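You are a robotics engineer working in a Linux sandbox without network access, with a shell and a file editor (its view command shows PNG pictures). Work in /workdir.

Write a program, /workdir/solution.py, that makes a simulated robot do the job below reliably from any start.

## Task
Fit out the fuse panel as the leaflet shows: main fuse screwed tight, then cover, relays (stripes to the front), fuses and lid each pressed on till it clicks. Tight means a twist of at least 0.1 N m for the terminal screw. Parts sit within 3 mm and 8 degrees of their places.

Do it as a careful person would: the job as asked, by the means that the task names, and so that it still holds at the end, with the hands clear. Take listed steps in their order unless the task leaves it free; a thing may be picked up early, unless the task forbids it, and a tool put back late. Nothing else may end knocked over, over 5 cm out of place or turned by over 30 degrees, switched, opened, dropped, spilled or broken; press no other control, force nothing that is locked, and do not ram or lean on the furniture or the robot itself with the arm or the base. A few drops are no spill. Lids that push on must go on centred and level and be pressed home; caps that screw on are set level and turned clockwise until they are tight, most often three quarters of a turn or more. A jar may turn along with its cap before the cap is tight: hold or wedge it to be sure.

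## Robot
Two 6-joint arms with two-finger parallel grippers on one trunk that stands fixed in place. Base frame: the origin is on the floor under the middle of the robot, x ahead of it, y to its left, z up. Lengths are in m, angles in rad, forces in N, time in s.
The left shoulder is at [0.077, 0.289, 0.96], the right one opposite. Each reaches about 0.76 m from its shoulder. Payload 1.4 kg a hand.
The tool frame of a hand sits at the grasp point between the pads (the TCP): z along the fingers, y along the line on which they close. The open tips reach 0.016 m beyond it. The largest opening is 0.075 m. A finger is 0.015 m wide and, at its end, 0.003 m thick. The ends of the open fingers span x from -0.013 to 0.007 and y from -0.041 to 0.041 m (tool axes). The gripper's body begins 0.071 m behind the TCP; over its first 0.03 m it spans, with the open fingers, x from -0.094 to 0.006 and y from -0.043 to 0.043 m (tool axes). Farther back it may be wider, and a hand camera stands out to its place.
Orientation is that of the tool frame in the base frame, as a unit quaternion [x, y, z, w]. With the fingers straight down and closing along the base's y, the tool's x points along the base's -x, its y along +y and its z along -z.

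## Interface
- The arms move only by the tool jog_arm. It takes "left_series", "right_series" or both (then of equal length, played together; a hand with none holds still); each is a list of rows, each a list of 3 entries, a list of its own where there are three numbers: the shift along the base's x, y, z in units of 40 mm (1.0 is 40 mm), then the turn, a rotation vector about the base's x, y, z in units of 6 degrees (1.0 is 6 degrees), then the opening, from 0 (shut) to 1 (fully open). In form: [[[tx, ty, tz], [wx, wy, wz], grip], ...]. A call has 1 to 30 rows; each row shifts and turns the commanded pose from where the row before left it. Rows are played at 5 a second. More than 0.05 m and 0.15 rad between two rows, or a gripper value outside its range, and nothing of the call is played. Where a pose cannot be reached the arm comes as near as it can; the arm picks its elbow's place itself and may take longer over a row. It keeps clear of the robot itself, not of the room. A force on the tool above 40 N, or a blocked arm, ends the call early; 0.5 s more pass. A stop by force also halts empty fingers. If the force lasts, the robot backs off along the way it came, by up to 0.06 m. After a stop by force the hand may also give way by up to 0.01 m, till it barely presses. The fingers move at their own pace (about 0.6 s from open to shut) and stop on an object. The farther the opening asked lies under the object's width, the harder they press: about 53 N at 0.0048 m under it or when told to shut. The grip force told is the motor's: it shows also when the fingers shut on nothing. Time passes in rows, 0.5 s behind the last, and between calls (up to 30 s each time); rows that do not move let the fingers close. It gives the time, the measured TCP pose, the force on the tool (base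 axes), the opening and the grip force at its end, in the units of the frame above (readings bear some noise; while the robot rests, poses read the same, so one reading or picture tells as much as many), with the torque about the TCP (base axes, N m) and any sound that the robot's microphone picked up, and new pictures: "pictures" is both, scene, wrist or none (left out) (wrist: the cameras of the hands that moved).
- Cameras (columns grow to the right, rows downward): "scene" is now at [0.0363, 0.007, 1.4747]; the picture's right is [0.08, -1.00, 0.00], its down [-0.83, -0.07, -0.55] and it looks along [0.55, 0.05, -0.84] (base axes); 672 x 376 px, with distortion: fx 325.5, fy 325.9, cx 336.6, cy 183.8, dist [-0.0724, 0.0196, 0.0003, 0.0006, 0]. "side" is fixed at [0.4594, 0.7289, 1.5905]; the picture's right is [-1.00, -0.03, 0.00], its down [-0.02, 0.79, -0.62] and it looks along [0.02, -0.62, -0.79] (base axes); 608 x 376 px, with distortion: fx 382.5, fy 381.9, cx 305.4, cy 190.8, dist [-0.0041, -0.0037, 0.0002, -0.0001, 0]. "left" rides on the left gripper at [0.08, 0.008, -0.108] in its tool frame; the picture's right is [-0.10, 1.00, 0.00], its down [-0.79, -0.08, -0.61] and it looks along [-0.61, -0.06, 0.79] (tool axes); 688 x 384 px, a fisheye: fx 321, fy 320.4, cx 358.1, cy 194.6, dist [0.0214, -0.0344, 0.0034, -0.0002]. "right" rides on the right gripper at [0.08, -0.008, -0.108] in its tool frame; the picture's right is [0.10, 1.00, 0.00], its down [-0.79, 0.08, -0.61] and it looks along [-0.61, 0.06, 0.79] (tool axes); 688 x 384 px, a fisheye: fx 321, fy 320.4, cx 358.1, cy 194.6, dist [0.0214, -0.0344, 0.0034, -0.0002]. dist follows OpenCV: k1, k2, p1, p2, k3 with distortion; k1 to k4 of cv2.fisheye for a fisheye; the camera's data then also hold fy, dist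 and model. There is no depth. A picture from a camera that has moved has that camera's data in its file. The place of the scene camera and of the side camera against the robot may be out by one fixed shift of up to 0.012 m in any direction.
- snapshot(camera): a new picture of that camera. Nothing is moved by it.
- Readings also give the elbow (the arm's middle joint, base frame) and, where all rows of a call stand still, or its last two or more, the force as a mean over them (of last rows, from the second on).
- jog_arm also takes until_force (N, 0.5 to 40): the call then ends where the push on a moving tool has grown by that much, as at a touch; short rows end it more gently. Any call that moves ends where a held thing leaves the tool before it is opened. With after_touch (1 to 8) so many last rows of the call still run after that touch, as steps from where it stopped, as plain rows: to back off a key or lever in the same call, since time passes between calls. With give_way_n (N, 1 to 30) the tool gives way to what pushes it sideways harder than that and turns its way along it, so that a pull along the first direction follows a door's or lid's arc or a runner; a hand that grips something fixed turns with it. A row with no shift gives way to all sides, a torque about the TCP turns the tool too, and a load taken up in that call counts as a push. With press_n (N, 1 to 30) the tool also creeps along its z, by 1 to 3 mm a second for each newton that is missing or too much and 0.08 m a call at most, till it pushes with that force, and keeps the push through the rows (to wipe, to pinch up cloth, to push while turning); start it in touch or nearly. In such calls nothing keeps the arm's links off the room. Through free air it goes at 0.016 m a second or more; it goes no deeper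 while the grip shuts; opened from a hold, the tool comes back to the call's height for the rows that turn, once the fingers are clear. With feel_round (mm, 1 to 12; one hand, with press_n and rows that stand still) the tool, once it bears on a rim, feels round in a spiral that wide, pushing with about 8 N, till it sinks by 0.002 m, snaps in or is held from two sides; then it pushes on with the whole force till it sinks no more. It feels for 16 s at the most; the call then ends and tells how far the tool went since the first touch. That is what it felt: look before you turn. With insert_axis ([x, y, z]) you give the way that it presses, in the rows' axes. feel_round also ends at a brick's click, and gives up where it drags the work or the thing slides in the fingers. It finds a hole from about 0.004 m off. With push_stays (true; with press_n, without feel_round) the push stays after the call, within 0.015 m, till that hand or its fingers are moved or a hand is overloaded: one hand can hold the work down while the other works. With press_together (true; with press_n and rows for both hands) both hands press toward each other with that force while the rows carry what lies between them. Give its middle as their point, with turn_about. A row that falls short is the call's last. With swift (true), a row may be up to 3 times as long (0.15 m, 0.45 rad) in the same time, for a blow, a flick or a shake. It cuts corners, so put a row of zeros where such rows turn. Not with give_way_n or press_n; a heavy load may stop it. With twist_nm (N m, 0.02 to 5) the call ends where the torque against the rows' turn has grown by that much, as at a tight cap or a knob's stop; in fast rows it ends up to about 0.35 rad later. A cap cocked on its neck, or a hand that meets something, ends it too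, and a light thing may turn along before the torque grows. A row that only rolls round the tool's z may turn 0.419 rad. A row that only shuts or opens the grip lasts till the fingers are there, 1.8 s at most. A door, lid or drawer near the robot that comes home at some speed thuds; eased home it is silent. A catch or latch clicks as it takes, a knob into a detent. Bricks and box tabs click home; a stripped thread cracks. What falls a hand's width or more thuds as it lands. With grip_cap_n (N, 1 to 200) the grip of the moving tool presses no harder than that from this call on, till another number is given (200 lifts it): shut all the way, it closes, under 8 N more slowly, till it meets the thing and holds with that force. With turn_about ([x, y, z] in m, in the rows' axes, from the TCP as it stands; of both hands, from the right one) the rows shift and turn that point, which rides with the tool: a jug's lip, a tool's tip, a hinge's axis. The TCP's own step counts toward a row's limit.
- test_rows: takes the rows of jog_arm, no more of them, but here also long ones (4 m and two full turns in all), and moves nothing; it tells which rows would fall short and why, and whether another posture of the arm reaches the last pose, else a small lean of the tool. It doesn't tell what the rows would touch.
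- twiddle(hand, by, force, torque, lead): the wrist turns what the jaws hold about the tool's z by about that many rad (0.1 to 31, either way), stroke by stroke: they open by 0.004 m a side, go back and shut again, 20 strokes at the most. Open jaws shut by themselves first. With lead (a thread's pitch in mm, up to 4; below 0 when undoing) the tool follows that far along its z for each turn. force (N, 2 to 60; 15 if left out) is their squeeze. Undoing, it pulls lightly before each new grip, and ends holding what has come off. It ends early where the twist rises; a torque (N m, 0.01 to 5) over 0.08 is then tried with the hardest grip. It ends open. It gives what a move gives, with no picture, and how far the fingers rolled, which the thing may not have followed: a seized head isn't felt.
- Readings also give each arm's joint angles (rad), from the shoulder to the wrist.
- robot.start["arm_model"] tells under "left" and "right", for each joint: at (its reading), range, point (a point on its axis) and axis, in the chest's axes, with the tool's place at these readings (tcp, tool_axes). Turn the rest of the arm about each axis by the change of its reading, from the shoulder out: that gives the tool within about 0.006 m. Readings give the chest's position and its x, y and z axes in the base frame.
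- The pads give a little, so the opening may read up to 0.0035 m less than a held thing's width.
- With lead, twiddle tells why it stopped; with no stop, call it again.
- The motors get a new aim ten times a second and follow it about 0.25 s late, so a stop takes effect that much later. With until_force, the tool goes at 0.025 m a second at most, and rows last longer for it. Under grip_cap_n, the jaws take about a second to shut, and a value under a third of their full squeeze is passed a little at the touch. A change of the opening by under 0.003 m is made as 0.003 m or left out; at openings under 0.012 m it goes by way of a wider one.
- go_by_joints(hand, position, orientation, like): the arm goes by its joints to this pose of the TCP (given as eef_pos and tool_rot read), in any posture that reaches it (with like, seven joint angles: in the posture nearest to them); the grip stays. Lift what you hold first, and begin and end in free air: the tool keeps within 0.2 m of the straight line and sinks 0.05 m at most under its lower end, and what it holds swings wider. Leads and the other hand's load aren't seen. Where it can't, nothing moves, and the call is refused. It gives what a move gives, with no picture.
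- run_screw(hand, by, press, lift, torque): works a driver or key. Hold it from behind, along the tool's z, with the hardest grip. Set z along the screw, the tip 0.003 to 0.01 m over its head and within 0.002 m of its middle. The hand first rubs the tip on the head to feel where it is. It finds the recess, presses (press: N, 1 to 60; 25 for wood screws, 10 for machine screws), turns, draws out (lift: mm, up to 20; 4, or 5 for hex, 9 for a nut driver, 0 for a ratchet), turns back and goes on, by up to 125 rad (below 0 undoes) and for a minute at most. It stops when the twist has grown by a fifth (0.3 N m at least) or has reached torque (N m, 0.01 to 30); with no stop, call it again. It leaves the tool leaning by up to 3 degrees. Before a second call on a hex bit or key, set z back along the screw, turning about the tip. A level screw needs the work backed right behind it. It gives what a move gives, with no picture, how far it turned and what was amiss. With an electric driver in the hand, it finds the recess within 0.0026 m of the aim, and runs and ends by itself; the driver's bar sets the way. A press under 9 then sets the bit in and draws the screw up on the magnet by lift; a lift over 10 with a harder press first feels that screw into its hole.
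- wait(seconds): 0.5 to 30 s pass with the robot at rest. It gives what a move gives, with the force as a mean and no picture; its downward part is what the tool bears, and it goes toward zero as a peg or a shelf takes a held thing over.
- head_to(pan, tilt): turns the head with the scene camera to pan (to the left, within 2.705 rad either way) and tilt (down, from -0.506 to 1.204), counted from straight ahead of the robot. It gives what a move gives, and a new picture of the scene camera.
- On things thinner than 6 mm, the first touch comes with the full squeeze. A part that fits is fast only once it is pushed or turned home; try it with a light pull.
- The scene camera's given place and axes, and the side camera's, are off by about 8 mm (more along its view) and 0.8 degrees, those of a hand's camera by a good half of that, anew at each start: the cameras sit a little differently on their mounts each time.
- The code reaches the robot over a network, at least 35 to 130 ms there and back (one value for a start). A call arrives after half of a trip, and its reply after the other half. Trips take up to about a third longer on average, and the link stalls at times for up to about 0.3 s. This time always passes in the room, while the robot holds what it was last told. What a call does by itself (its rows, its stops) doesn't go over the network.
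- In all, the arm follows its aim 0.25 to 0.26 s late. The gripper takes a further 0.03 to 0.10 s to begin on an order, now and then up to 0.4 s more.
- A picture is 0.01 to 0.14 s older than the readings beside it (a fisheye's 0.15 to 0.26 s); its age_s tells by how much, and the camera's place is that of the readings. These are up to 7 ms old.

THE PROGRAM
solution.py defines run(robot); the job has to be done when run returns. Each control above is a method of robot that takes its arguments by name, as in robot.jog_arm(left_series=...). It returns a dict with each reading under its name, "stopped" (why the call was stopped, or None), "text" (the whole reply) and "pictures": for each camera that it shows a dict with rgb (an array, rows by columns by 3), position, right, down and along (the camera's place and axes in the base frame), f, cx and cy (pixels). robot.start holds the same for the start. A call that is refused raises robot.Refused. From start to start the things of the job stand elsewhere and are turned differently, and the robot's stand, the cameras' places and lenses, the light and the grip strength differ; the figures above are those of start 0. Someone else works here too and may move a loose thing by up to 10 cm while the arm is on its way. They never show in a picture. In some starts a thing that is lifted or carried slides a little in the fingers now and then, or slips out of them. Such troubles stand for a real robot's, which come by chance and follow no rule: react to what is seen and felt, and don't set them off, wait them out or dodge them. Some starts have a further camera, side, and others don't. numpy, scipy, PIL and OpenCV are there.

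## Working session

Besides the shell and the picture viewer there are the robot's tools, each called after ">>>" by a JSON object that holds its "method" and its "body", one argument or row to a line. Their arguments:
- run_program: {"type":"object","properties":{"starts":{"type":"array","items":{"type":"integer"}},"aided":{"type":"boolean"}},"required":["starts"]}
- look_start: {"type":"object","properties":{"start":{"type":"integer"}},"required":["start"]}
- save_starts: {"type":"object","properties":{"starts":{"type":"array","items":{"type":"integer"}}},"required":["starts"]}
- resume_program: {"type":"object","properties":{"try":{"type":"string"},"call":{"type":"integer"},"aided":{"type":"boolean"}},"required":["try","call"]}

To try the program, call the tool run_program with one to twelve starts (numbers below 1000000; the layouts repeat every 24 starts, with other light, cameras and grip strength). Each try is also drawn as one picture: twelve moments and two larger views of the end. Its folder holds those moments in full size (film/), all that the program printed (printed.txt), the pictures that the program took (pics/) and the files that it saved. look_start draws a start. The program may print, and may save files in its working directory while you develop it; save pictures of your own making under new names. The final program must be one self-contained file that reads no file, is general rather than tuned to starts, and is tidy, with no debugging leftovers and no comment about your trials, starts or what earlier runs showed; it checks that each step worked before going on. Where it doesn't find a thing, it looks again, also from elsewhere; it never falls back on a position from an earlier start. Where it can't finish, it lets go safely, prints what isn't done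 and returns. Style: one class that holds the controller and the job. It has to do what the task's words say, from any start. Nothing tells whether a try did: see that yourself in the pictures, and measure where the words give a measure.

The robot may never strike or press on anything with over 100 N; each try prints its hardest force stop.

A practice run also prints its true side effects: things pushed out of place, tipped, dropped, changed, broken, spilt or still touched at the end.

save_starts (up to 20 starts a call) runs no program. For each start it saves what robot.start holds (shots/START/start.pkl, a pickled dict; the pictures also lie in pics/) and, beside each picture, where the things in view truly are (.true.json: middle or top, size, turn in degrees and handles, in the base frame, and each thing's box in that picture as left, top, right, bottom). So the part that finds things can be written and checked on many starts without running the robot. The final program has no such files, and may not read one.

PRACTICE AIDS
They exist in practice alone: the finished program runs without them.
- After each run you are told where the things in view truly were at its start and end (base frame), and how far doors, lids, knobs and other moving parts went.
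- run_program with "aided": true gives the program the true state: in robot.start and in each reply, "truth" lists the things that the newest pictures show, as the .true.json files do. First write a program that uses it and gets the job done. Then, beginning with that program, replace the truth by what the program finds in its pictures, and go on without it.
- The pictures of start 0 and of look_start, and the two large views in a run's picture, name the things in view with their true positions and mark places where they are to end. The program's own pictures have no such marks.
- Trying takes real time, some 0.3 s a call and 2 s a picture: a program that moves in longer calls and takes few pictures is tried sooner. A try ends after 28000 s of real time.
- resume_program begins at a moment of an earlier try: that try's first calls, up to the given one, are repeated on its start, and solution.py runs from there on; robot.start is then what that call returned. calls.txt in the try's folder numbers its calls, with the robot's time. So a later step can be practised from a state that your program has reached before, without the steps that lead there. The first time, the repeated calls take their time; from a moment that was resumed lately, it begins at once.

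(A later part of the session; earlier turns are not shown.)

```bash
cd /workdir && ls && wc -l dev/*.py && cat dev/main_dev.py && cat dev/job.py
```

```text
brief.sh
dev
last.sh
pics
runs
shots
solution.py
start0
tight.sh
tmp
    52 dev/arm.py
   523 dev/core.py
   298 dev/ctl.py
    42 dev/est.py
    64 dev/hook.py
     5 dev/io_.py
   623 dev/job.py
    70 dev/kin.py
    29 dev/main_dev.py
    57 dev/measure.py
    88 dev/models.py
    33 dev/viz.py
  1884 total
import sys; sys.path.insert(0,'/workdir/dev')
from job import *
from hook import *
RESUME=('038_start38','s4'); SKIP=()
STOP=7; STROKES=45; MAXREC=1
class X(Debug,Job):
    def recover(s,afresh):
        s.count=getattr(s,'count',0)+1
        if s.count>MAXREC: raise SystemError('too many troubles')
        super().recover(afresh)
    strokes=STROKES
    def tighten(s,name,post):
        try: super().tighten(name,post)
        except Trouble as e:
            if STROKES>20 or 'not get tight' not in str(e): raise
def run(robot):
    s=X(robot); s.begin(robot); first=0; fails=0
    if RESUME: s.resume(*RESUME); first=s.step
    try:
        for k,(label,f) in enumerate(s.steps()):
            if k<first or k in SKIP: continue
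            s.step=k; s.note('=====',k,label,s.now['t'],'cpu',time.process_time())
            if k: s.checkpoint(f's{k}')
            if k==STOP: break
            if not s.attempt(label,f):
                s.note('FAILED',label); s.tell(''); fails+=1
                if fails>1 or k<7 or any(map(s.held,SIDE)): break
        for h in SIDE: s.park(h)
    except Exception: s.note(traceback.format_exc())
from ctl import *

CORNER = np.array([6, 0, 17.3]) * MM


def sizes(sides, **millimetres):
    return SimpleNamespace(sides=sides, **{key: value * MM for key, value in millimetres.items()})


# For each kind of part: from how many sides it can be taken, its width there, its top and foot, how deep the fingers
# take it, and the heights over its seat at which it first hovers and at which it sticks if amiss.
KINDS = {
    "main": sizes(2, width=18.6, top=10.5, foot=-3.8, depth=9, hover=25, entry=2.7),
    "screw": sizes(24, width=11.0, top=4.5, foot=-11.5, depth=5, hover=25, entry=6),
    "driver": sizes(4, width=33.8, top=95, foot=0, depth=35, hover=50, entry=32),
    "cover": sizes(2, width=28.8, top=29.3, foot=0, depth=15, hover=38, entry=17),
    "relay": sizes(4, width=27.5, top=26, foot=-11, depth=14, hover=32, entry=11),
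    "fuse": sizes(2, width=8.7, top=21.8, foot=-12.5, depth=13, hover=32, entry=12.5),
    "lid": sizes(2, width=69.4, top=63.9, foot=0, depth=13, hover=48, entry=8.4),
}

# The places on the panel, as the leaflet shows them.
POSTS = [flat(x * MM, -113 * MM, 15.3 * MM) for x in (25.4, -25.4)]
RELAY_PLACES = [("blue", 24, -24), ("white", 24, -70), ("white", -24, -24), ("brown", -24, -70)]
FUSE_PLACES = [("green", 24, 112), ("yellow", 24, 81), ("red", 24, 50), ("orange", 24, 19),
               ("blue", -24, 112), ("orange", -24, 81), ("yellow", -24, 50), ("green", -24, 19)]
THREAD, HEAD, STROKE, TIGHT = 5.7 * MM, 4.5 * MM, 98 * DEG, 0.22


def kind(name):
    return KINDS[name.split()[0]]


def pinch(floor, ahead, heading, tilt):
    """The tool pose at which the fingers' lowest corner is at the height floor and so far ahead of the z axis."""
    tool = leaning((0, 0, 0), 0, tilt)
    return flat(yaw=heading) @ frame(np.array([ahead, 0, floor]) - carry(tool, CORNER)) @ tool


def grasp_of(name, heading, tilt, depth):
    size = kind(name)
    if name == "driver":
        return leaning((0, 0, 73 * MM), heading, tilt)
    ahead = -2 * MM if size is KINDS["screw"] else depth / 2 * np.tan(tilt) - 6 * MM / np.cos(tilt)
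    return pinch(size.top - depth, ahead, heading, tilt)


def heading_of(tool):
    return np.arctan2(-tool[0, 1], tool[1, 1])


def cramp(margin):
    return 3 * max(0.45 - margin, 0)


def eased(start, end, count):
    share = np.arange(1, count + 1) / count
    return start + (end - start) * (share / 2 + (1 - np.cos(np.pi * share)) / 4)


class Job(Base):
    strokes = 45

    # ------------------------------------------------------------ finding the parts
    def fit_part(self, view, name, doubt, reaches=NARROW, start=None):
        prior = self.pose(name)
        blockers = [planes for other, thing in self.things.items() if other not in (name, "leaflet")
                    for planes in solids_of(thing.model, self.pose(other), 0.3 * MM)]
        fit = fit_edges(view, self.things[name].model, prior, doubt, blockers, start, reaches)
        change = gap(np.eye(4), inverse(prior) @ fit.pose)
        self.note("fit", name, fit.match, fit.count, change[:3] / MM, change[3:] / DEG)
        self.shown(view, self.things[name].model, fit.pose, blockers)
        return fit

    def loose_on(self, root):
        return [name for name in ("driver", "main fuse") if self.things[name].on == root and not self.things[name].found]

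    def use(self, hand):
        """Takes the other hand out of the way, and gets to know this one."""
        self.park("left" if hand == "right" else "right")
        if hand not in self.learnt:
            self.learn_arm(hand)

    def overlook(self, root):
        """Finds a thing that stands on the table, and what it carries, with the nearer hand's camera."""
        place = self.pose(root)[:3, 3] * (1, 1, 0) + (0, 0, TABLE + 0.125)
        hand = min(SIDE, key=lambda hand: np.linalg.norm(place - arm_base(hand)))
        self.use(hand)
        away = (place - arm_base(hand)) * (1, 1, 0)
        for swing, rise in ((0, 0), (20, 0.03), (-20, -0.005)):
            poses = (leaning(place + (0, 0, rise) - back * away, np.arctan2(away[1], away[0]) + swing * DEG, tilt * DEG)
                     for back in np.arange(0.03, 0.4, 0.04) for tilt in (10, 15, 20, 25, 30))
            self.travel(hand, next(pose for pose in poses if self.reachable(hand, pose) > 0.15), look=True)
            view = self.wrist_view(hand)
            if self.locate(view, root, self.loose_on(root), span=0.05):
                for name in self.loose_on(root):
                    self.fit_loose(view, name)
                self.things[root].found = True
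                return
        raise Trouble(f"the {root} is not where it was seen")

    def fit_loose(self, view, name):
        """Finds how the driver stands in its hole, or the main fuse lies on its rests."""
        pose = self.pose(name)
        if name == "driver":
            over = lever(carry(pose, (0, 0, 0.02)), pose[:3, 3])
            doubt = over @ spread(np.array([1.5, 1.5, 1]), np.array([1.5, 1.5, 30])) @ over.T
            starts = [pose @ flat(yaw=yaw * DEG) for yaw in (0, 30, -30)]
        else:
            doubt = spread(np.array([3, 2, 0.7]), np.array([0.5, 2, 4]), pose[:3, :3])
            starts = [pose]
        fit = max((self.fit_part(view, name, doubt, start=start) for start in starts), key=lambda fit: fit.match)
        if fit.match > 0.35:
            self.attach(name, self.things[name].on, fit.pose)

    def sight(self, hand, name, learn=True, span=0.02):
        """Makes sure of where a thing is, from close by. A picture that surprises is taken again: the arm may have shaken."""
        root = self.root(name)
        loose = self.loose_on(root)
        for within in (4.5 * MM, np.inf, np.inf):
            if within > 1:
                self.play(hand, [], 2, look=True)
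            view = self.wrist_view(hand)
            if self.locate(view, root, loose, span, learn, within):
                if name in loose and name != "driver":
                    self.fit_loose(view, name)
                return view
        self.things[root].found = False
        raise Trouble(f"the {root} does not show where it should")

    def check_grip(self, hand):
        thing = self.held(hand)
        if self.opening(hand) < kind(thing.name).width - 5 * MM:
            self.attach(thing.name, None)
            thing.lost = True
            raise Trouble(f"the {thing.name} has left the fingers")

    def check_hold(self, hand):
        """Finds from the hand's picture how the held thing now sits in the fingers."""
        self.check_grip(hand)
        thing, tool = self.held(hand), self.tool(hand)
        if len(thing.model.marks):
            pose, axes, view = self.pose(thing.name), turn((0, 0, heading_of(tool))), self.wrist_view(hand)
            over = lever(carry(tool, (0, 0, 0.008 * (thing.name != "driver"))), pose[:3, 3])
            skew, pivot = {"lid": (1.5, 2.5), "driver": (0.4, 2.5)}.get(thing.name, (0.2, 0.2))
            fit = self.fit_part(view, thing.name, over @ spread(np.array([0.3, 0.4, 0.8]), np.array([skew, pivot, skew]), axes) @ over.T)
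            slid = self.fit_part(view, thing.name, over @ spread(np.array([2.5, 0.8, 3]), np.array([2 * skew, 6, 2 * skew]), axes) @ over.T,
                                 WIDE)
            change = gap(fit.pose, slid.pose)
            if slid.count > 1.2 * fit.count and (np.linalg.norm(change[:3]) > 2.5 * MM or np.linalg.norm(change[3:]) > 4 * DEG):
                self.note("SLID", change[:3] / MM, change[3:] / DEG)
                fit = slid
            if fit.match > 0.4:
                self.attach(thing.name, hand, fit.pose)

    # ------------------------------------------------------------ choosing a grasp
    def grasps(self, name, pose, tilts=range(0, 61, 5), skews=(0,), backs=(0,)):
        """The grasps of a thing at pose that an arm can reach, the best first.
        A rough one is askew to the thing, which then turns part of the way as the fingers shut, or nearer to its end."""
        size, options = kind(name), []
        for hand, side, tilt, skew, back in itertools.product(SIDE, range(size.sides), np.array(tilts) * DEG, np.array(skews) * DEG, backs):
            depth = min(size.depth, 9 * MM) if skew else size.depth
            spot = flat(yaw=side * 2 * np.pi / size.sides) @ flat(-back)
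            grasp = spot @ grasp_of(name, skew, tilt, depth)
            across = (size.width + (depth * np.tan(tilt) + 12 * MM * np.cos(tilt)) * abs(np.sin(skew))) / np.cos(skew)
            if joint_margin(hand, pose @ grasp) > -0.3 and across < 70 * MM:
                margin = min(self.reachable(hand, raised(pose @ grasp, lift)) for lift in (0, 0.04))
                if margin > 0.04:
                    options.append(SimpleNamespace(
                        hand=hand, grasp=grasp, hold=spot @ grasp_of(name, skew / 2, tilt, depth), tilt=tilt, skew=skew, margin=margin,
                        opening=min(across + 11 * MM, FULL_OPENING), cost=cramp(margin) + abs(tilt - 15 * DEG) + 3 * abs(skew) + 10 * back))
        return sorted(options, key=lambda option: option.cost)

    def roomy(self, option, tool, boxes):
        return self.clearance(option.hand, [tool], option.opening, boxes) > 0.3 * MM

    def plan(self, name, pose, seats, grasps=None):
        """The best grasp with which a hand can take the thing from pose to one of the seats, or None."""
        best, boxes = None, self.obstacles([name])
        for option in self.grasps(name, pose) if grasps is None else grasps:
            if best and option.cost > best.cost:
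                break
            if self.roomy(option, pose @ option.grasp, boxes):
                for seat in seats:
                    if joint_margin(option.hand, seat @ option.hold) > -0.3:
                        margin = min(self.reachable(option.hand, raised(seat @ option.hold, lift)) for lift in (0, 0.04))
                        cost = option.cost + cramp(margin)
                        if margin > 0.04 and (best is None or cost < best.cost) and self.roomy(option, seat @ option.hold, boxes):
                            best = SimpleNamespace(**{**vars(option), "cost": cost}, seat=seat)
        return best

    def stopovers(self, name):
        """Lists of poses, a list for each place at which the thing could be set down to be taken anew."""
        if kind(name).foot < -5 * MM:
            return [[self.pose(name) @ flat(yaw=yaw * DEG) for yaw in (90, 180, 270)]] if name.startswith("relay") else []
        panel = self.pose("panel")
        spots = np.array([(panel[0, 3] + x, panel[1, 3] + y, TABLE) for x in np.arange(-0.18, 0.15, 0.02) for y in np.arange(-0.5, 0.51, 0.02)])
        columns = [(pose, corners + [[0, 0, -1], [0, 0, 1]]) for pose, corners in self.obstacles([name, "leaflet"])]
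        room = distances(spots + (0, 0, 0.2), columns) - np.linalg.norm(box_points(self.things[name].model)[:, :2], axis=1).max()
        base = min((arm_base(hand) for hand in SIDE), key=lambda base: np.linalg.norm(base - self.pose(name)[:3, 3]))
        away = (spots - base)[:, :2]
        cost = np.linalg.norm(spots - self.pose(name)[:3, 3], axis=1) + 2 * np.abs(np.hypot(*away.T) - 0.5) - 3 * np.minimum(room, 0.04)
        return [[flat(*spots[k, :2], TABLE - kind(name).foot, np.arctan2(*away[k, ::-1]) + yaw * DEG) for yaw in (-25, 0, 25, 155, 180, 205)]
                for k in np.argsort(cost) if room[k] > 0.012][:60:3]

    def plan_stopover(self, name, seats):
        """A plan that sets the thing down, nearer or turned, so that it can go on from there to a seat."""
        pose, boxes, plans = self.pose(name), self.obstacles([name]), []
        rough = {"cover": (0, 11 * MM, 22 * MM), "main fuse": (0, 6 * MM)}
        grasps = self.grasps(name, pose, range(21, 64, 3), range(-50, 51, 10), rough[name]) if name in rough else self.grasps(name, pose)
        grasps = list(itertools.islice((option for option in grasps if self.roomy(option, pose @ option.grasp, boxes)), 8))
        for poses in self.stopovers(name):
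            for stopover in poses:
                first = self.plan(name, pose, [stopover], grasps)
                second = first and self.plan(name, stopover, seats)
                if second:
                    plans.append((first.cost + second.cost, first))
            if len(plans) > 8:
                break
        return min(plans, key=lambda plan: plan[0])[1] if plans else None

    # ------------------------------------------------------------ taking, setting down and pressing
    def pick(self, name, plan):
        hand, size = plan.hand, kind(name)
        self.note("pick", name, hand, "tilt", plan.tilt / DEG, "heading", heading_of(self.pose(name) @ plan.grasp) / DEG, "margin", plan.margin)
        self.use(hand)
        self.grip[hand] = plan.opening / FULL_OPENING
        expected = self.pose(name)
        self.travel(hand, raised(expected @ plan.grasp, size.depth + 0.022), look=True)
        self.sight(hand, name, span=0.02 if self.root(name) == "panel" else 0.11)
        change = gap(expected, self.pose(name))
        if np.linalg.norm(change[:3]) > 0.012 or abs(change[5]) > 8 * DEG:
            self.note("MOVED", name, change[:3] / MM, change[5] / DEG)
            return False
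        self.move(hand, raised(self.pose(name) @ plan.grasp, min(size.depth + 3 * MM, 0.018)), look=True)
        self.sight(hand, name)
        self.trim(hand, 0.6)
        self.play(hand, [self.as_read(hand, raised(self.pose(name) @ plan.grasp, height))
                         for height in np.linspace(min(size.depth, 0.015), -0.5 * MM, 4)])
< truncated lines 293-420 >
...7):
            stopped = self.clicked or self.play(hand, [pushing(hand, aim, point, (0, 0, -f)) for f in (force - 4, force)], 1)
            self.force(hand, f"press {force}")
            if stopped or self.clicked or self.now[f"{hand}_contact_force"][2] > limit:
                break
        self.play(hand, [aim])

    def press_with_tips(self, hand, name):
        """Presses on the top of a thing with shut fingers until it clicks."""
        tool, top = self.tool(hand), self.pose(name) @ flat(z=kind(name).top)
        top = flat(*top[:3, 3]) @ pinch(0, 0, heading_of(tool), np.arccos(-tool[2, 2]))
        self.grip[hand] = 0.0
        self.move(hand, raised(top, 0.014), trim=1, still=3, look=True)
        self.locate(self.wrist_view(hand), "panel", [name])
        self.move(hand, raised(top, 2 * MM), 4 * MM)
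        self.press(hand, self.as_read(hand, top), CORNER, 35)
        self.move(hand, raised(top, 0.025), 0.01, trim=0)

    def click_in(self, name, seats):
        hand, seat = self.fetch(name, seats)
        size, self.clicked = kind(name), False
        place = self.enter(hand, "panel", seat)
        self.play(hand, [self.holding(hand, raised(place, height), 4) for height in np.linspace(size.entry - 5 * MM, 0, 4)])
        self.press(hand, self.holding(hand, place), self.things[name].at[:3, 3], 27)
        if not self.clicked and self.seen_off(hand, "panel", seat)[2] > size.entry - 1.4 * MM:
            raise Trouble(f"the {name} is not in its place")
        self.release(hand, "panel", place)
        if not self.clicked:
            self.press_with_tips(hand, name)
        if not self.clicked:
            raise Trouble(f"the {name} did not click")
        self.things[name].fast = True

    # ------------------------------------------------------------ the main fuse and its screws
    def lay_main_fuse(self):
        hand, seat = self.fetch("main fuse", [flat(0, -113 * MM, 14.3 * MM, yaw) for yaw in (0, np.pi)])
        self.release(hand, "panel", self.enter(hand, "panel", seat))

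    def start_screw(self, name, post):
        hand, seat = self.fetch(name, [raised(post, THREAD) @ flat(yaw=yaw * DEG) for yaw in range(0, 360, 15)])
        place = self.enter(hand, "panel", seat)
        self.play(hand, [self.holding(hand, raised(place, height * MM)) for height in (1, -1)])
        boxes, at = self.obstacles(), self.things[name].at
        turned = list(itertools.takewhile(
            lambda pose: self.reachable(hand, pose @ inverse(at)) > 0.05 and self.clearance(hand, [pose @ inverse(at)], 0.016, boxes) > 0,
            (place @ flat(yaw=-yaw * DEG) for yaw in range(8, 57, 8))))
        self.note("start turn", len(turned) * 8)
        self.play(hand, [self.holding(hand, raised(pose, -1.5 * MM)) for pose in turned], 1)
        self.height(hand, place)
        self.release(hand, "panel", place)

    def stroke_room(self, hand, at, post):
        """The lowest and highest yaw of the driver, held as at says, that the arm reaches over a post."""
        axis, boxes = self.pose("panel") @ raised(post, HEAD), self.obstacles(["driver"])
        away = axis[:3, 3] - arm_base(hand)
        middle = np.arctan2(away[1], away[0]) - heading_of(axis @ inverse(at))

        def free(yaw):
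            tool = axis @ flat(yaw=yaw) @ inverse(at)
            return self.reachable(hand, raised(tool, 0.005)) > 0.07 and self.clearance(hand, [tool], 0.034, boxes) > 0

        return [middle + sign * 4 * DEG * len(list(itertools.takewhile(free, middle + sign * np.arange(4, 65, 4) * DEG))) for sign in (-1, 1)]

    def fetch_driver(self):
        driver = self.things["driver"]
        for _ in range(4):
            if driver.on in SIDE:
                return driver.on
            if driver.lost:
                break
            if not self.things["stand"].found:
                self.overlook("stand")
            pose, options = self.pose("driver"), []
            for option in self.grasps("driver", pose, range(30, 71, 5)):
                if self.clearance(option.hand, [pose @ option.grasp], option.opening, self.obstacles(["driver"])) > 0:
                    sweep = min(np.ptp(self.stroke_room(option.hand, inverse(option.grasp), post)) for post in POSTS)
                    options.append((4 * min(sweep, 104 * DEG) + min(sweep, 120 * DEG) / 2 + min(option.margin, 0.4) / 2 - option.tilt, option))
            if options:
                self.pick("driver", max(options, key=lambda option: option[0])[1])
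        raise Trouble("no grasp takes the screwdriver")

    def twist(self, hand):
        """The torque with which the screw resists the driver."""
        force = self.now.get(f"{hand}_mean force", self.now[f"{hand}_contact_force"])
        return self.now[f"{hand}_ft_torque"][2] + np.cross(self.tool(hand)[:3, 3] - self.pose("driver")[:3, 3], force)[2]

    def seen_rise(self, hand, post):
        """How far a screw stands up from the copper tab on its post, by how much of the tab it hides; None if none shows."""
        view, tab = self.wrist_view(hand), self.pose("panel") @ post
        spots = np.mgrid[-7:7.1:0.5, -7.5:7.6:0.5, :1].reshape(3, -1).T * MM
        pixels = project(view, carry(tab, spots))
        solids = solids_of(self.assembly("panel", ["screw 0", "screw 1"]), self.pose("panel"), 0.1 * MM)
        shown = in_picture(view, pixels) & ~hidden(view.pose[:3, 3], carry(tab, spots), solids)
        if shown.sum() < 300:
            return None
        red, _, blue = ((sample(view.rgb, pixels[None, shown])[0] + 4) / table_colour(view)).T
        copper = np.clip((red - blue) / (red + blue), -0.1, 0.25)
        slope = carry(inverse(tab), view.pose[:3, 3]) - spots[shown]
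        slope, spots = slope[:, :2] / slope[:, 2:], spots[shown, :2] / MM

        def covers(low, high, radius):
            height = np.clip(-(spots * slope).sum(1) / (slope ** 2).sum(1), low, high)
            return np.clip(radius - np.linalg.norm(spots + height[:, None] * slope, axis=1) + 0.5, 0, 1)

        rises = np.arange(-1, 10, 0.2)
        fits = [np.corrcoef(-copper, np.max([covers(rise + 2, rise + 4, 5.2), covers(rise, rise + 2, 4), covers(0, rise, 2.7)], 0))[0, 1]
                for rise in rises]
        self.note("rise", rises[np.argmax(fits)], max(fits), self.screw_truth())
        return rises[np.argmax(fits)] * MM if max(fits) > 0.75 else None

    def feel_tip(self, hand, root, spot):
        """Sets the driver's tip on a level spot of root: the camera tells in what direction the tip lies, the touch how far off."""
        place, pose = self.pose(root) @ spot, self.pose("driver")
        over = [self.holding(hand, raised(pose, max(place[2, 3] + 7 * MM - pose[2, 3], 0))), self.holding(hand, raised(place, 7 * MM))]
        down = [self.holding(hand, raised(place, height * MM), force) for height, force in ((4, 0), (1, 0), (-1, 2), (-2, 4))]
        self.play(hand, over + down, look=True)
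        view = self.sight(hand, root, learn=False)
        pose, before = self.pose("driver"), self.things["driver"].at
        ray = pose[:3, 3] - view.pose[:3, 3]
        self.attach("driver", hand, frame(ray / ray[2] * (place[2, 3] - pose[2, 3])) @ pose)
        fit = self.fit_part(view, "driver", spread(np.array([2, 1, 0.1]), np.array([0.7, 4, 0.7]), turn((0, 0, heading_of(self.tool(hand))))), WIDE)
        self.attach("driver", hand, fit.pose if fit.match > 0.4 else pose)
        self.note("FELT", (self.things["driver"].at - before)[:3, 3] / MM, "dz", (place[2, 3] - pose[2, 3]) / MM, "tcp", inverse(self.things["driver"].at)[:3, 3] / MM,
                  "tilt", np.arccos(-self.things["driver"].at[2, 2]) / DEG, "F", np.array(self.now[f"{hand}_contact_force"]))
        self.play(hand, over[::-1])

    def stray(self, hand):
        """By how much the held thing truly lies off the place where the hand's aim should have put it."""
        thing = self.held(hand)
        self.sight(hand, "panel", learn=False)
        self.check_hold(hand)
        return gap(true_tool(hand, self.aim[hand], self.errors[hand]) @ thing.at, self.pose(thing.name))

    def tighten(self, name, post):
        """Runs a screw down in quarter turns: the leaning hand swings round it, lifts the tip and swings back."""
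        hand, driver = self.fetch_driver(), self.things["driver"]
        low, high = self.stroke_room(hand, driver.at, post)
        last, middle, first = yaws = (low + high) / 2 + np.array([-0.5, 0, 0.5]) * STROKE
        rise = (inverse(post) @ self.things[name].at)[2, 3]
        self.note("strokes", (high - low) / DEG, "from", heading_of(flat(yaw=first) @ inverse(self.things["driver"].at)) / DEG)

        def tip(yaw, height, force=0.0):
            stray = np.array([np.interp(yaw, yaws, column) for column in strays.T])
            spot = self.pose("panel") @ raised(post, rise + HEAD + height * MM) @ flat(yaw=yaw)
            return self.holding(hand, self.local[hand] @ nudged(spot, -stray), force)

        def back(yaw):
            return [tip(y, 4.5) for y in (yaw, *eased(yaw, first, 7))] + [tip(first, 3), tip(first, 1.5)]

        self.line_up(hand, "panel", raised(post, rise + HEAD) @ flat(yaw=first), (0.018, 0.008))
        self.trim(hand, 0.5)
        strays = np.tile(self.stray(hand), (3, 1))
        fuse_top, felt, rises = flat(0, -113 * MM, 24.8 * MM, first), np.zeros(3), []
        for k in (1, 0):
            self.play(hand, [tip(yaw, 5) for yaw in eased(yaws[k + 1], yaws[k], 6)], look=True)
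            with contextlib.suppress(Trouble):
                strays[:k + 1] = self.stray(hand)
        idle = [self.twist(hand)]
        self.play(hand, back(last), look=True, swift=True)
        while len(rises) < 12 or rises[-12] - rise > 0.8 * MM:
            stroke = len(rises)
            if stroke == self.strokes:
                break
            rises.append(rise)
            for attempt in range(3):
                error = self.stray(hand) - strays[2]
                self.note("hover", stroke, error[:3] / MM, "tilt", np.arccos(-self.things["driver"].at[2, 2]) / DEG, self.screw_truth())
                strays[2] += 0.6 * error
                if np.linalg.norm(driver.at[:3, 3] - felt) > 2 * MM or len(rises) % 9 == attempt == 0:
                    self.feel_tip(hand, "panel", fuse_top)
                    felt = driver.at[:3, 3]
                elif np.linalg.norm(error[:2]) < 2 * MM and abs(error[2]) < 2.5 * MM:
                    break
                self.play(hand, back(first - 15 * DEG)[::3], look=True, swift=True)
            seen = self.seen_rise(hand, post)
            rise = rise if seen is None else np.clip(0.7 * rise + 0.3 * seen, 0, THREAD + MM)
            force, rows = (3.5, 12) if rise < 1.2 * MM else (2.5, 9)
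            turning = [tip(first - 1 * DEG, -1), tip(first - 2 * DEG, -2.2, 2)]
            turning += [tip(yaw, -2.5, force) for yaw in eased(first - 2 * DEG, last, rows)]
            stopped = self.play(hand, turning, swift=True, twist_nm=0.15)
            self.check_grip(hand)
            yaw = middle + wrap(yaw_of(inverse(self.pose("panel")) @ self.pose("driver")) - middle) if stopped else last
            self.note("turned", (first - yaw) / DEG, "twist", self.twist(hand), self.height(hand, self.pose("panel") @ raised(post, HEAD + rise)) / MM)
            for _ in range(5 if stopped else 0):
                if self.twist(hand) - np.median(idle) < TIGHT and yaw > last:
                    yaw -= 4 * DEG
                    self.play(hand, [tip(yaw, -2.5, 4.5)], 2)
                    self.note("twist", self.twist(hand), self.height(hand, self.pose("panel") @ raised(post, HEAD)), self.screw_truth())
            twist, rise = self.twist(hand) - np.median(idle), max(rise - 0.23 * MM, 0)
            idle.append(self.twist(hand))
            yaw += (2.5 + 4 * max(twist, 0)) * DEG
            if twist >= TIGHT and rise < 1.8 * MM:
                self.play(hand, [tip(yaw, height) for height in (-2.5, -2.5, 1, 6, 12, 18)])
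                self.note("lifted", self.screw_truth())
                self.things[name].at = post
                return
            self.things[name].at = raised(post, rise)
            self.play(hand, [tip(yaw, -1)] * (2 if twist > 0.1 else 0) + back(yaw), look=True, swift=True)
        raise Trouble(f"the {name} does not get tight")

    # ------------------------------------------------------------ the job
    def get_ready(self):
        self.survey()
        for hand in SIDE:
            self.find_mount(hand)

    def put_driver_back(self):
        driver = self.things["driver"]
        if driver.on != "stand":
            hand = self.fetch_driver()
            self.set_down(hand, "stand", flat(0, 0, 6 * MM, yaw_of(driver.home[1])))

    def next_of(self, word, colour):
        return next(name for name, thing in self.things.items()
                    if name.startswith(word + " ") and name[-1].isdigit() and thing.model.spots[0][0] == colour and not thing.fast)

    def steps(self):
        yield "getting ready", self.get_ready
        yield "main fuse", self.lay_main_fuse
        for k, post in enumerate(POSTS):
            yield f"screw {k}", lambda: self.start_screw(f"screw {k}", post)
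        for k, post in enumerate(POSTS):
            yield f"tightening screw {k}", lambda: self.tighten(f"screw {k}", post)
        yield "screwdriver put back", self.put_driver_back
        yield "cover", lambda: self.click_in("cover", [flat(0, -113 * MM, 0, yaw) for yaw in (0, np.pi)])
        for k, (colour, x, y) in enumerate(RELAY_PLACES):
            yield f"relay {k}", lambda: self.click_in(self.next_of("relay", colour), [flat(x * MM, y * MM)])
        for k, (colour, x, y) in enumerate(FUSE_PLACES):
            yield f"fuse {k}", lambda: self.click_in(self.next_of("fuse", colour), [flat(x * MM, y * MM, 0, yaw) for yaw in (0, np.pi)])
        yield "lid", lambda: self.click_in("lid", [flat(0, 0, -8.4 * MM, yaw) for yaw in (0, np.pi)])

    def recover(self, afresh):
        """Lifts the hands into free air and looks the table over again. Afresh, a held thing is put back first."""
        for hand in SIDE:
            tool, thing = self.tool(hand), self.held(hand)
            if tool[2, 3] < TABLE + 0.12:
                self.move(hand, raised(tool, 0.035), 8 * MM, trim=1)
            if thing:
                self.check_grip(hand)
                if afresh or thing.home[0] and not self.things[thing.home[0]].found:
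                    self.survey()
                if afresh:
                    self.set_down(hand, *thing.home)
        if not any(map(self.held, SIDE)):
            self.survey()

    def attempt(self, label, step):
        for count in range(5):
            try:
                if count:
                    self.recover(count == 2)
                step()
                return True
            except (Trouble, self.robot.Refused) as trouble:
                print(f"{label}: {trouble}")
                self.note("TROUBLE", label, trouble)
        return False
```

```bash
cd /workdir && cat dev/ctl.py
```

```text
from models import *

CAMERA_MOUNT = {"right": frame((0.0800, -0.0077, -0.1070), turn((-0.534, -0.484, 1.4157))),
                "left": frame((0.0800, 0.0078, -0.1060), turn((-0.496, -0.547, 1.6020)))}
JITTER = spread(0.8, 0.17)
FUSE_RACK = (("orange", "green", "orange", "yellow"), ("yellow", "blue", "green", "red"))
RELAY_RACK = (("white", "blue"), ("white", "brown"))


class Trouble(Exception):
    pass


class Base:
    def __init__(self, robot):
        self.robot = robot
        self.now = robot.start
        self.grip = {hand: 1.0 for hand in SIDE}
        self.aim = {hand: self.reading(hand) for hand in SIDE}
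        self.sag = {hand: np.zeros(6) for hand in SIDE}
        self.errors = {hand: ARM_GUESS.copy() for hand in SIDE}
        self.doubt = {hand: np.diag(ARM_DOUBT ** 2) for hand in SIDE}
        self.local = {hand: np.eye(4) for hand in SIDE}
        self.mount = dict(CAMERA_MOUNT)
        self.clicked = False
        self.learnt = set()
        self.things = {}
        self.add("panel", panel_model(), at=flat(z=PLATE))
        for name, part in (("fuse rack", rack_model(159.3)), ("relay rack", rack_model(119.6)), ("tray", tray_model()),
                           ("cover", cover_model()), ("lid", lid_model()), ("stand", stand_model()),
                           ("leaflet", leaflet_model())):
            self.add(name, part, at=flat(z=TABLE))
        self.add("driver", driver_model(), "stand", flat(0, 0, 6.5 * MM))
        self.add("main fuse", main_fuse_model(), "tray", flat(0, 0, 20 * MM))
        for k, x in enumerate((22, -22)):
            self.add(f"screw {k}", screw_model(), "tray", flat(x * MM, -58 * MM, 23.5 * MM))
        for r, row in enumerate(FUSE_RACK):
            for c, colour in enumerate(row):
                self.add(f"fuse {r}{c}", fuse_model(colour), "fuse rack", flat(0.024 - 0.048 * r, 0.054 - 0.036 * c, 0.026))
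        for r, row in enumerate(RELAY_RACK):
            for c, colour in enumerate(row):
                self.add(f"relay {r}{c}", relay_model(colour), "relay rack", flat(0.026 - 0.052 * r, 0.03 - 0.06 * c, 0.026, c * (2 * r - 1) * np.pi / 2))

    def note(self, *words):
        pass

    # ------------------------------------------------------------ what is where
    def add(self, name, part, on=None, at=None):
        self.things[name] = SimpleNamespace(name=name, model=part, on=on, at=at, surveyed=None, found=False, fast=False, lost=False, home=None)

    def pose(self, name):
        if name is None or name in SIDE:
            return np.eye(4) if name is None else self.tool(name)
        return self.pose(self.things[name].on) @ self.things[name].at

    def root(self, name):
        on = self.things[name].on
        return name if on is None or on in SIDE else self.root(on)

    def attach(self, name, on, pose=None):
        thing = self.things[name]
        thing.on, thing.at = on, inverse(self.pose(on)) @ (self.pose(name) if pose is None else pose)

    def assembly(self, name, without=()):
        return joined((np.eye(4), self.things[name].model), *[(thing.at, self.assembly(thing.name, without))
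                      for thing in self.things.values() if thing.on == name and thing.name not in without])

    def held(self, hand):
        return next((thing for thing in self.things.values() if thing.on == hand), None)

    def obstacles(self, without=()):
        return [(self.pose(name) @ inner, corners) for name, thing in self.things.items()
                if thing.on not in SIDE and name not in without for inner, corners in thing.model.bulk]

    # ------------------------------------------------------------ the arms
    def reading(self, hand):
        return frame(self.now[f"{hand}_eef_pos"], Rotation.from_quat(self.now[f"{hand}_tool_rot"]).as_matrix())

    def opening(self, hand):
        return self.now[f"{hand}_opening"]

    def tool(self, hand):
        return self.local[hand] @ true_tool(hand, self.reading(hand), self.errors[hand])

    def as_read(self, hand, goal, rounds=3):
        """What the arm reads when its tool is truly at goal."""
        goal = read = inverse(self.local[hand]) @ goal
        for _ in range(rounds):
            read = nudged(read, gap(true_tool(hand, read, self.errors[hand]), goal))
        return read

    def play(self, hand, poses, still=0, look=False, **options):
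        """Takes the hand's aim through poses (as read), one a row where a row can go that far."""
        path, pace = [self.aim[hand]], 3 if options.get("swift") else 1
        for pose in poses:
            path += straight(path[-1], pose, 0.048 * pace, 0.145 * pace)
        steps = [gap(a, b) for a, b in zip(path, path[1:])] + [np.zeros(6)] * max(still, look)
        rows = [[(step[:3] / 0.04).tolist(), (step[3:] / (6 * DEG)).tolist(), self.grip[hand]] for step in steps]
        self.aim[hand] = path[-1]
        while rows:
            batch, rows = rows[:30], rows[30:]
            pictures = {"pictures": "wrist"} if look and not rows else {}
            self.now = self.robot.jog_arm(**{f"{hand}_series": batch}, **options, **pictures)
            self.clicked |= "snap" in self.now["text"] or "click" in self.now["text"]
            if self.now["stopped"]:
                self.aim[hand] = nudged(self.reading(hand), self.sag[hand])
                break
        return self.now["stopped"]

    def trim(self, hand, share):
        """Takes up a share of the gap that sag and friction leave between the aim and the arm."""
        change = share * gap(self.aim[hand], self.reading(hand))
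        self.aim[hand], self.sag[hand] = nudged(self.aim[hand], change), self.sag[hand] + change

    def set_opening(self, hand, opening):
        self.grip[hand] = float(opening / FULL_OPENING)
        self.play(hand, [], 1)

    def move(self, hand, goal, step=0.02, trim=0.6, **options):
        self.trim(hand, trim)
        return self.play(hand, straight(self.aim[hand], self.as_read(hand, goal), step), **options)

    def miss(self, hand, goal, point=(0, 0, 0.016)):
        return gap(self.tool(hand) @ frame(point), goal @ frame(point))

    def clearance(self, hand, tools, opening, boxes, load=None):
        points, room = hand_points(opening)
        if load is not None:
            extra = carry(load.at, box_points(load.model))
            points, room = np.vstack([points, extra]), np.r_[room, np.zeros(len(extra))]
        return min((distances(carry(tool, points), boxes) - room).min() for tool in tools)

    def travel(self, hand, goal, look=False):
        """Goes to goal over the top of whatever is in the way."""
        self.trim(hand, 0.7)
        start, end, boxes = self.aim[hand], self.as_read(hand, goal), self.obstacles()
        best = None
        for lift in (0, 0.015, 0.03, 0.05, 0.075, 0.1, 0.13):
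            height = min(start[2, 3], end[2, 3]) + lift
            up, down = (raised(pose, max(height - pose[2, 3], 0)) for pose in (start, end))
            across = swept(hand, up, down)
            truly = [true_tool(hand, pose, self.errors[hand]) for pose in across]
            tools = [pose for a, b in zip(truly, truly[1:]) for pose in straight(a, b, 0.012)] or truly
            room = self.clearance(hand, tools, max(self.opening(hand), self.grip[hand] * FULL_OPENING), boxes, self.held(hand))
            if best is None or room > best[0]:
                best = room, (straight(start, up) if height > start[2, 3] else []) + across + (straight(down, end) if height > end[2, 3] else [])
            if room > 0.02:
                break
        self.note("travel room", best[0] / MM, "lift", lift)
        path = [start]
        for pose in best[1]:
            path += straight(path[-1], arm_chain(hand, within_limits(hand, pose))[0], 0.045, 0.14)
        if self.play(hand, path[1:], look=look):
            if self.held(hand):
                self.play(hand, [], 3)
            raise Trouble(f"the {hand} arm was stopped on its way: {self.now['stopped']}")

    def park(self, hand):
        goal = leaning((0.25, -0.47 * SIDE[hand], 0.97))
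        if np.linalg.norm(gap(self.tool(hand), goal)[:3]) > 0.05:
            self.travel(hand, goal)

    # ------------------------------------------------------------ seeing
    def wrist_view(self, hand):
        if hand not in (self.now.get("pictures") or ()):
            self.play(hand, [], look=True)
        view = make_view(self.now["pictures"][hand])
        view.hand, view.read, view.opening = hand, self.reading(hand), self.opening(hand)
        self.aim_view(view, self.tool(hand))
        hulls = hand_hulls(view.opening)
        view.shade = np.zeros(view.rgb.shape[:2], np.float32)
        for hull in hulls:
            self.shade(view, carry(self.tool(hand), hull))
        return view

    def aim_view(self, view, tool):
        view.pose = tool @ self.mount[view.hand]
        view.blockers = [hull_solid(carry(tool, hull), 0.8 * MM) for hull in hand_hulls(view.opening)]

    def shade(self, view, points):
        middles = (points[:, None] + points[None]).reshape(-1, 3) / 2
        cv2.fillConvexPoly(view.shade, cv2.convexHull(np.round(project(view, middles)).astype(np.int32)), 1.0)

    def find_mount(self, hand):
        """Finds where the hand's camera truly sits, from the outline of the fingers in its pictures."""
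        tool, doubt, found = np.eye(4), spread(6, 0.5), 0
        for opening in (0.075, 0.04, 0.02, 0.06, 0.03):
            self.grip[hand] = opening / FULL_OPENING
            self.play(hand, [], 2, look=True)
            view = self.wrist_view(hand)
            view.pose, view.blockers = CAMERA_MOUNT[hand], []
            shifts = [(0, 0, 0)] if found else [(0, 0, 0), *(np.vstack([np.eye(3), -np.eye(3)]) * 7 * MM)]
            fits = [fit_edges(view, finger_model(view.opening), tool, doubt, start=frame(shift) @ tool,
                              reaches=(4, 3, 2, 2) if found else (14, 10, 7, 5, 3, 2, 2)) for shift in shifts]
            fit = max(fits, key=lambda fit: fit.match)
            self.note("mount", hand, fit.match, gap(np.eye(4), fit.pose) / MM)
            if fit.match > 0.65:
                tool, doubt, found = fit.pose, np.linalg.inv(np.linalg.inv(doubt) + fit.information), found + 1
            if found == 2:
                self.mount[hand] = inverse(tool) @ CAMERA_MOUNT[hand]
                return
        raise Trouble(f"the {hand} camera does not show the fingers")

    def survey(self):
        """Finds roughly, with the scene camera, the things that stand on the table."""
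        for hand in SIDE:
            self.park(hand)
        self.now = self.robot.head_to(pan=0.0, tilt=0.95)
        view = make_view(self.now["pictures"]["scene"])
        view.shade = np.zeros(view.rgb.shape[:2], np.float32)
        for name in ("panel", "leaflet", "stand", "fuse rack", "relay rack", "tray", "cover", "lid"):
            thing, part = self.things[name], self.assembly(name)
            if thing.on is None and (thing.surveyed is None or name not in ("panel", "leaflet")):
                yaws = np.arange(-30, 31, 2) if name in ("panel", "leaflet") else np.arange(-90, 90, 6)
                around, span = flat(0.58, 0, thing.at[2, 3]), np.array([0.33, 0.56])
                if thing.surveyed is not None:
                    around, span = thing.at, 0.14
                pose, score = search(view, part, around, span, yaws * DEG, 3 * MM)
                self.note("survey", name, pose[:2, 3], yaw_of(pose) / DEG, score)
                if thing.surveyed is None or np.linalg.norm(gap(thing.surveyed, pose)[:2]) > 0.008:
                    thing.at, thing.surveyed, thing.found = pose, pose, False
            for inner, corners in part.bulk:
                self.shade(view, carry(self.pose(name) @ inner, np.array(np.meshgrid(*corners.T)).reshape(3, -1).T))

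    def blockers(self, without):
        return [planes for name, thing in self.things.items() if name not in without and self.root(name) not in without
                and name not in ("leaflet",) for planes in solids_of(thing.model, self.pose(name), -0.5 * MM)]

    def locate(self, view, name, without=(), span=0.02, learn=True, within=np.inf):
        """Fits a thing that stands on the table to a hand's picture, and learns from it how the arm errs."""
        hand, thing, part = view.hand, self.things[name], self.assembly(name, without)
        errors, before = self.errors[hand], self.local[hand]
        self.local[hand] = np.eye(4)
        tool = true_tool(hand, view.read, errors)
        self.aim_view(view, tool)
        slopes = np.array([gap(tool, true_tool(hand, view.read, errors + 1e-6 * row)) / 1e-6 for row in np.eye(len(errors))]).T
        blockers = self.blockers([name]) + [planes for other in without for planes in solids_of(self.things[other].model, self.pose(other), -1 * MM)]

        def starts():
            yield thing.at, NARROW
            yield thing.at, WIDE
            yaws = yaw_of(thing.at) + (np.arange(-6, 7, 2) if name == "panel" else np.arange(-45, 46, 5)) * DEG
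            for height in (0, -0.012, 0.012) if name == "panel" else (0,):
                yield search(view, self.assembly(name), raised(thing.at, height), span, yaws, 2 * MM)[0], WIDE

        best = None
        for start, reaches in starts():
            prior = thing.at if name == "panel" else start
            over = lever(tool[:3, 3], prior[:3, 3])
            doubt = over @ (slopes @ self.doubt[hand] @ slopes.T + JITTER) @ over.T
            if name != "panel":
                doubt += spread(np.array([6, 6, 0.2]), np.array([0.1, 0.1, 4]))
            fit = fit_edges(view, part, prior, doubt, blockers, start, reaches)
            if best is None or fit.count * fit.match > best[0].count * best[0].match:
                best = fit, prior, over, doubt
            if fit.match > (0.62 if span < 0.04 else 0.75) and fit.count > 60:
                break
        fit, prior, over, doubt = best
        self.note("locate", name, fit.match, fit.count, gap(thing.at, fit.pose)[:3] / MM, gap(thing.at, fit.pose)[3:] / DEG)
        self.shown(view, part, fit.pose, blockers)
        shift = np.linalg.norm(carry(fit.pose @ inverse(thing.at), tool[:3, 3]) - tool[:3, 3])
        self.note("   shift", shift / MM)
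        if fit.match < (0.52 if name == "panel" else 0.44) or fit.count < 30 or shift > within:
            self.local[hand] = before
            self.aim_view(view, self.tool(hand))
            return False
        gain = learn * self.doubt[hand] @ (over @ slopes).T @ np.linalg.inv(doubt)
        self.errors[hand] = errors - gain @ gap(prior, fit.pose)
        self.doubt[hand] = self.doubt[hand] - gain @ (doubt - np.linalg.inv(np.linalg.inv(doubt) + fit.information)) @ gain.T
        seen = true_tool(hand, view.read, self.errors[hand]) @ inverse(tool) @ fit.pose
        if name != "panel":
            thing.at = flat(seen[0, 3], seen[1, 3], thing.at[2, 3], yaw_of(seen))
        self.local[hand] = thing.at @ inverse(seen)
        self.aim_view(view, self.tool(hand))
        return True

    def shown(self, view, part, pose, blockers=()):
        pass

    def reachable(self, hand, goal):
        return joint_margin(hand, self.as_read(hand, goal, 1))

    def learn_arm(self, hand):
        """Looks at the panel from a few sides."""
        panel, side, learnt = self.pose("panel"), SIDE[hand], 0
        for x, y, z, heading, tilt in ((-30, 20, 140, 10, 10), (-10, 40, 90, 45, 25), (-10, 60, 70, -25, 30), (0, 20, 60, 20, 45),
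                                       (-60, 0, 170, 0, 15), (-40, 80, 110, 30, 20), (-20, 0, 100, 0, 30)):
            place = carry(panel, np.array([x, -side * y, z]) * MM)
            goal = next((pose for pose in (leaning(place, side * heading * DEG, (tilt + more) * DEG) for more in range(0, 40, 5))
                         if self.reachable(hand, pose) > 0.1), None)
            if goal is None:
                continue
            self.travel(hand, goal, look=True)
            learnt += self.locate(self.wrist_view(hand), "panel", span=0.05 if learnt < 2 else 0.02)
            if learnt == 4:
                self.learnt.add(hand)
                return
        raise Trouble(f"the {hand} camera does not find the panel")
```

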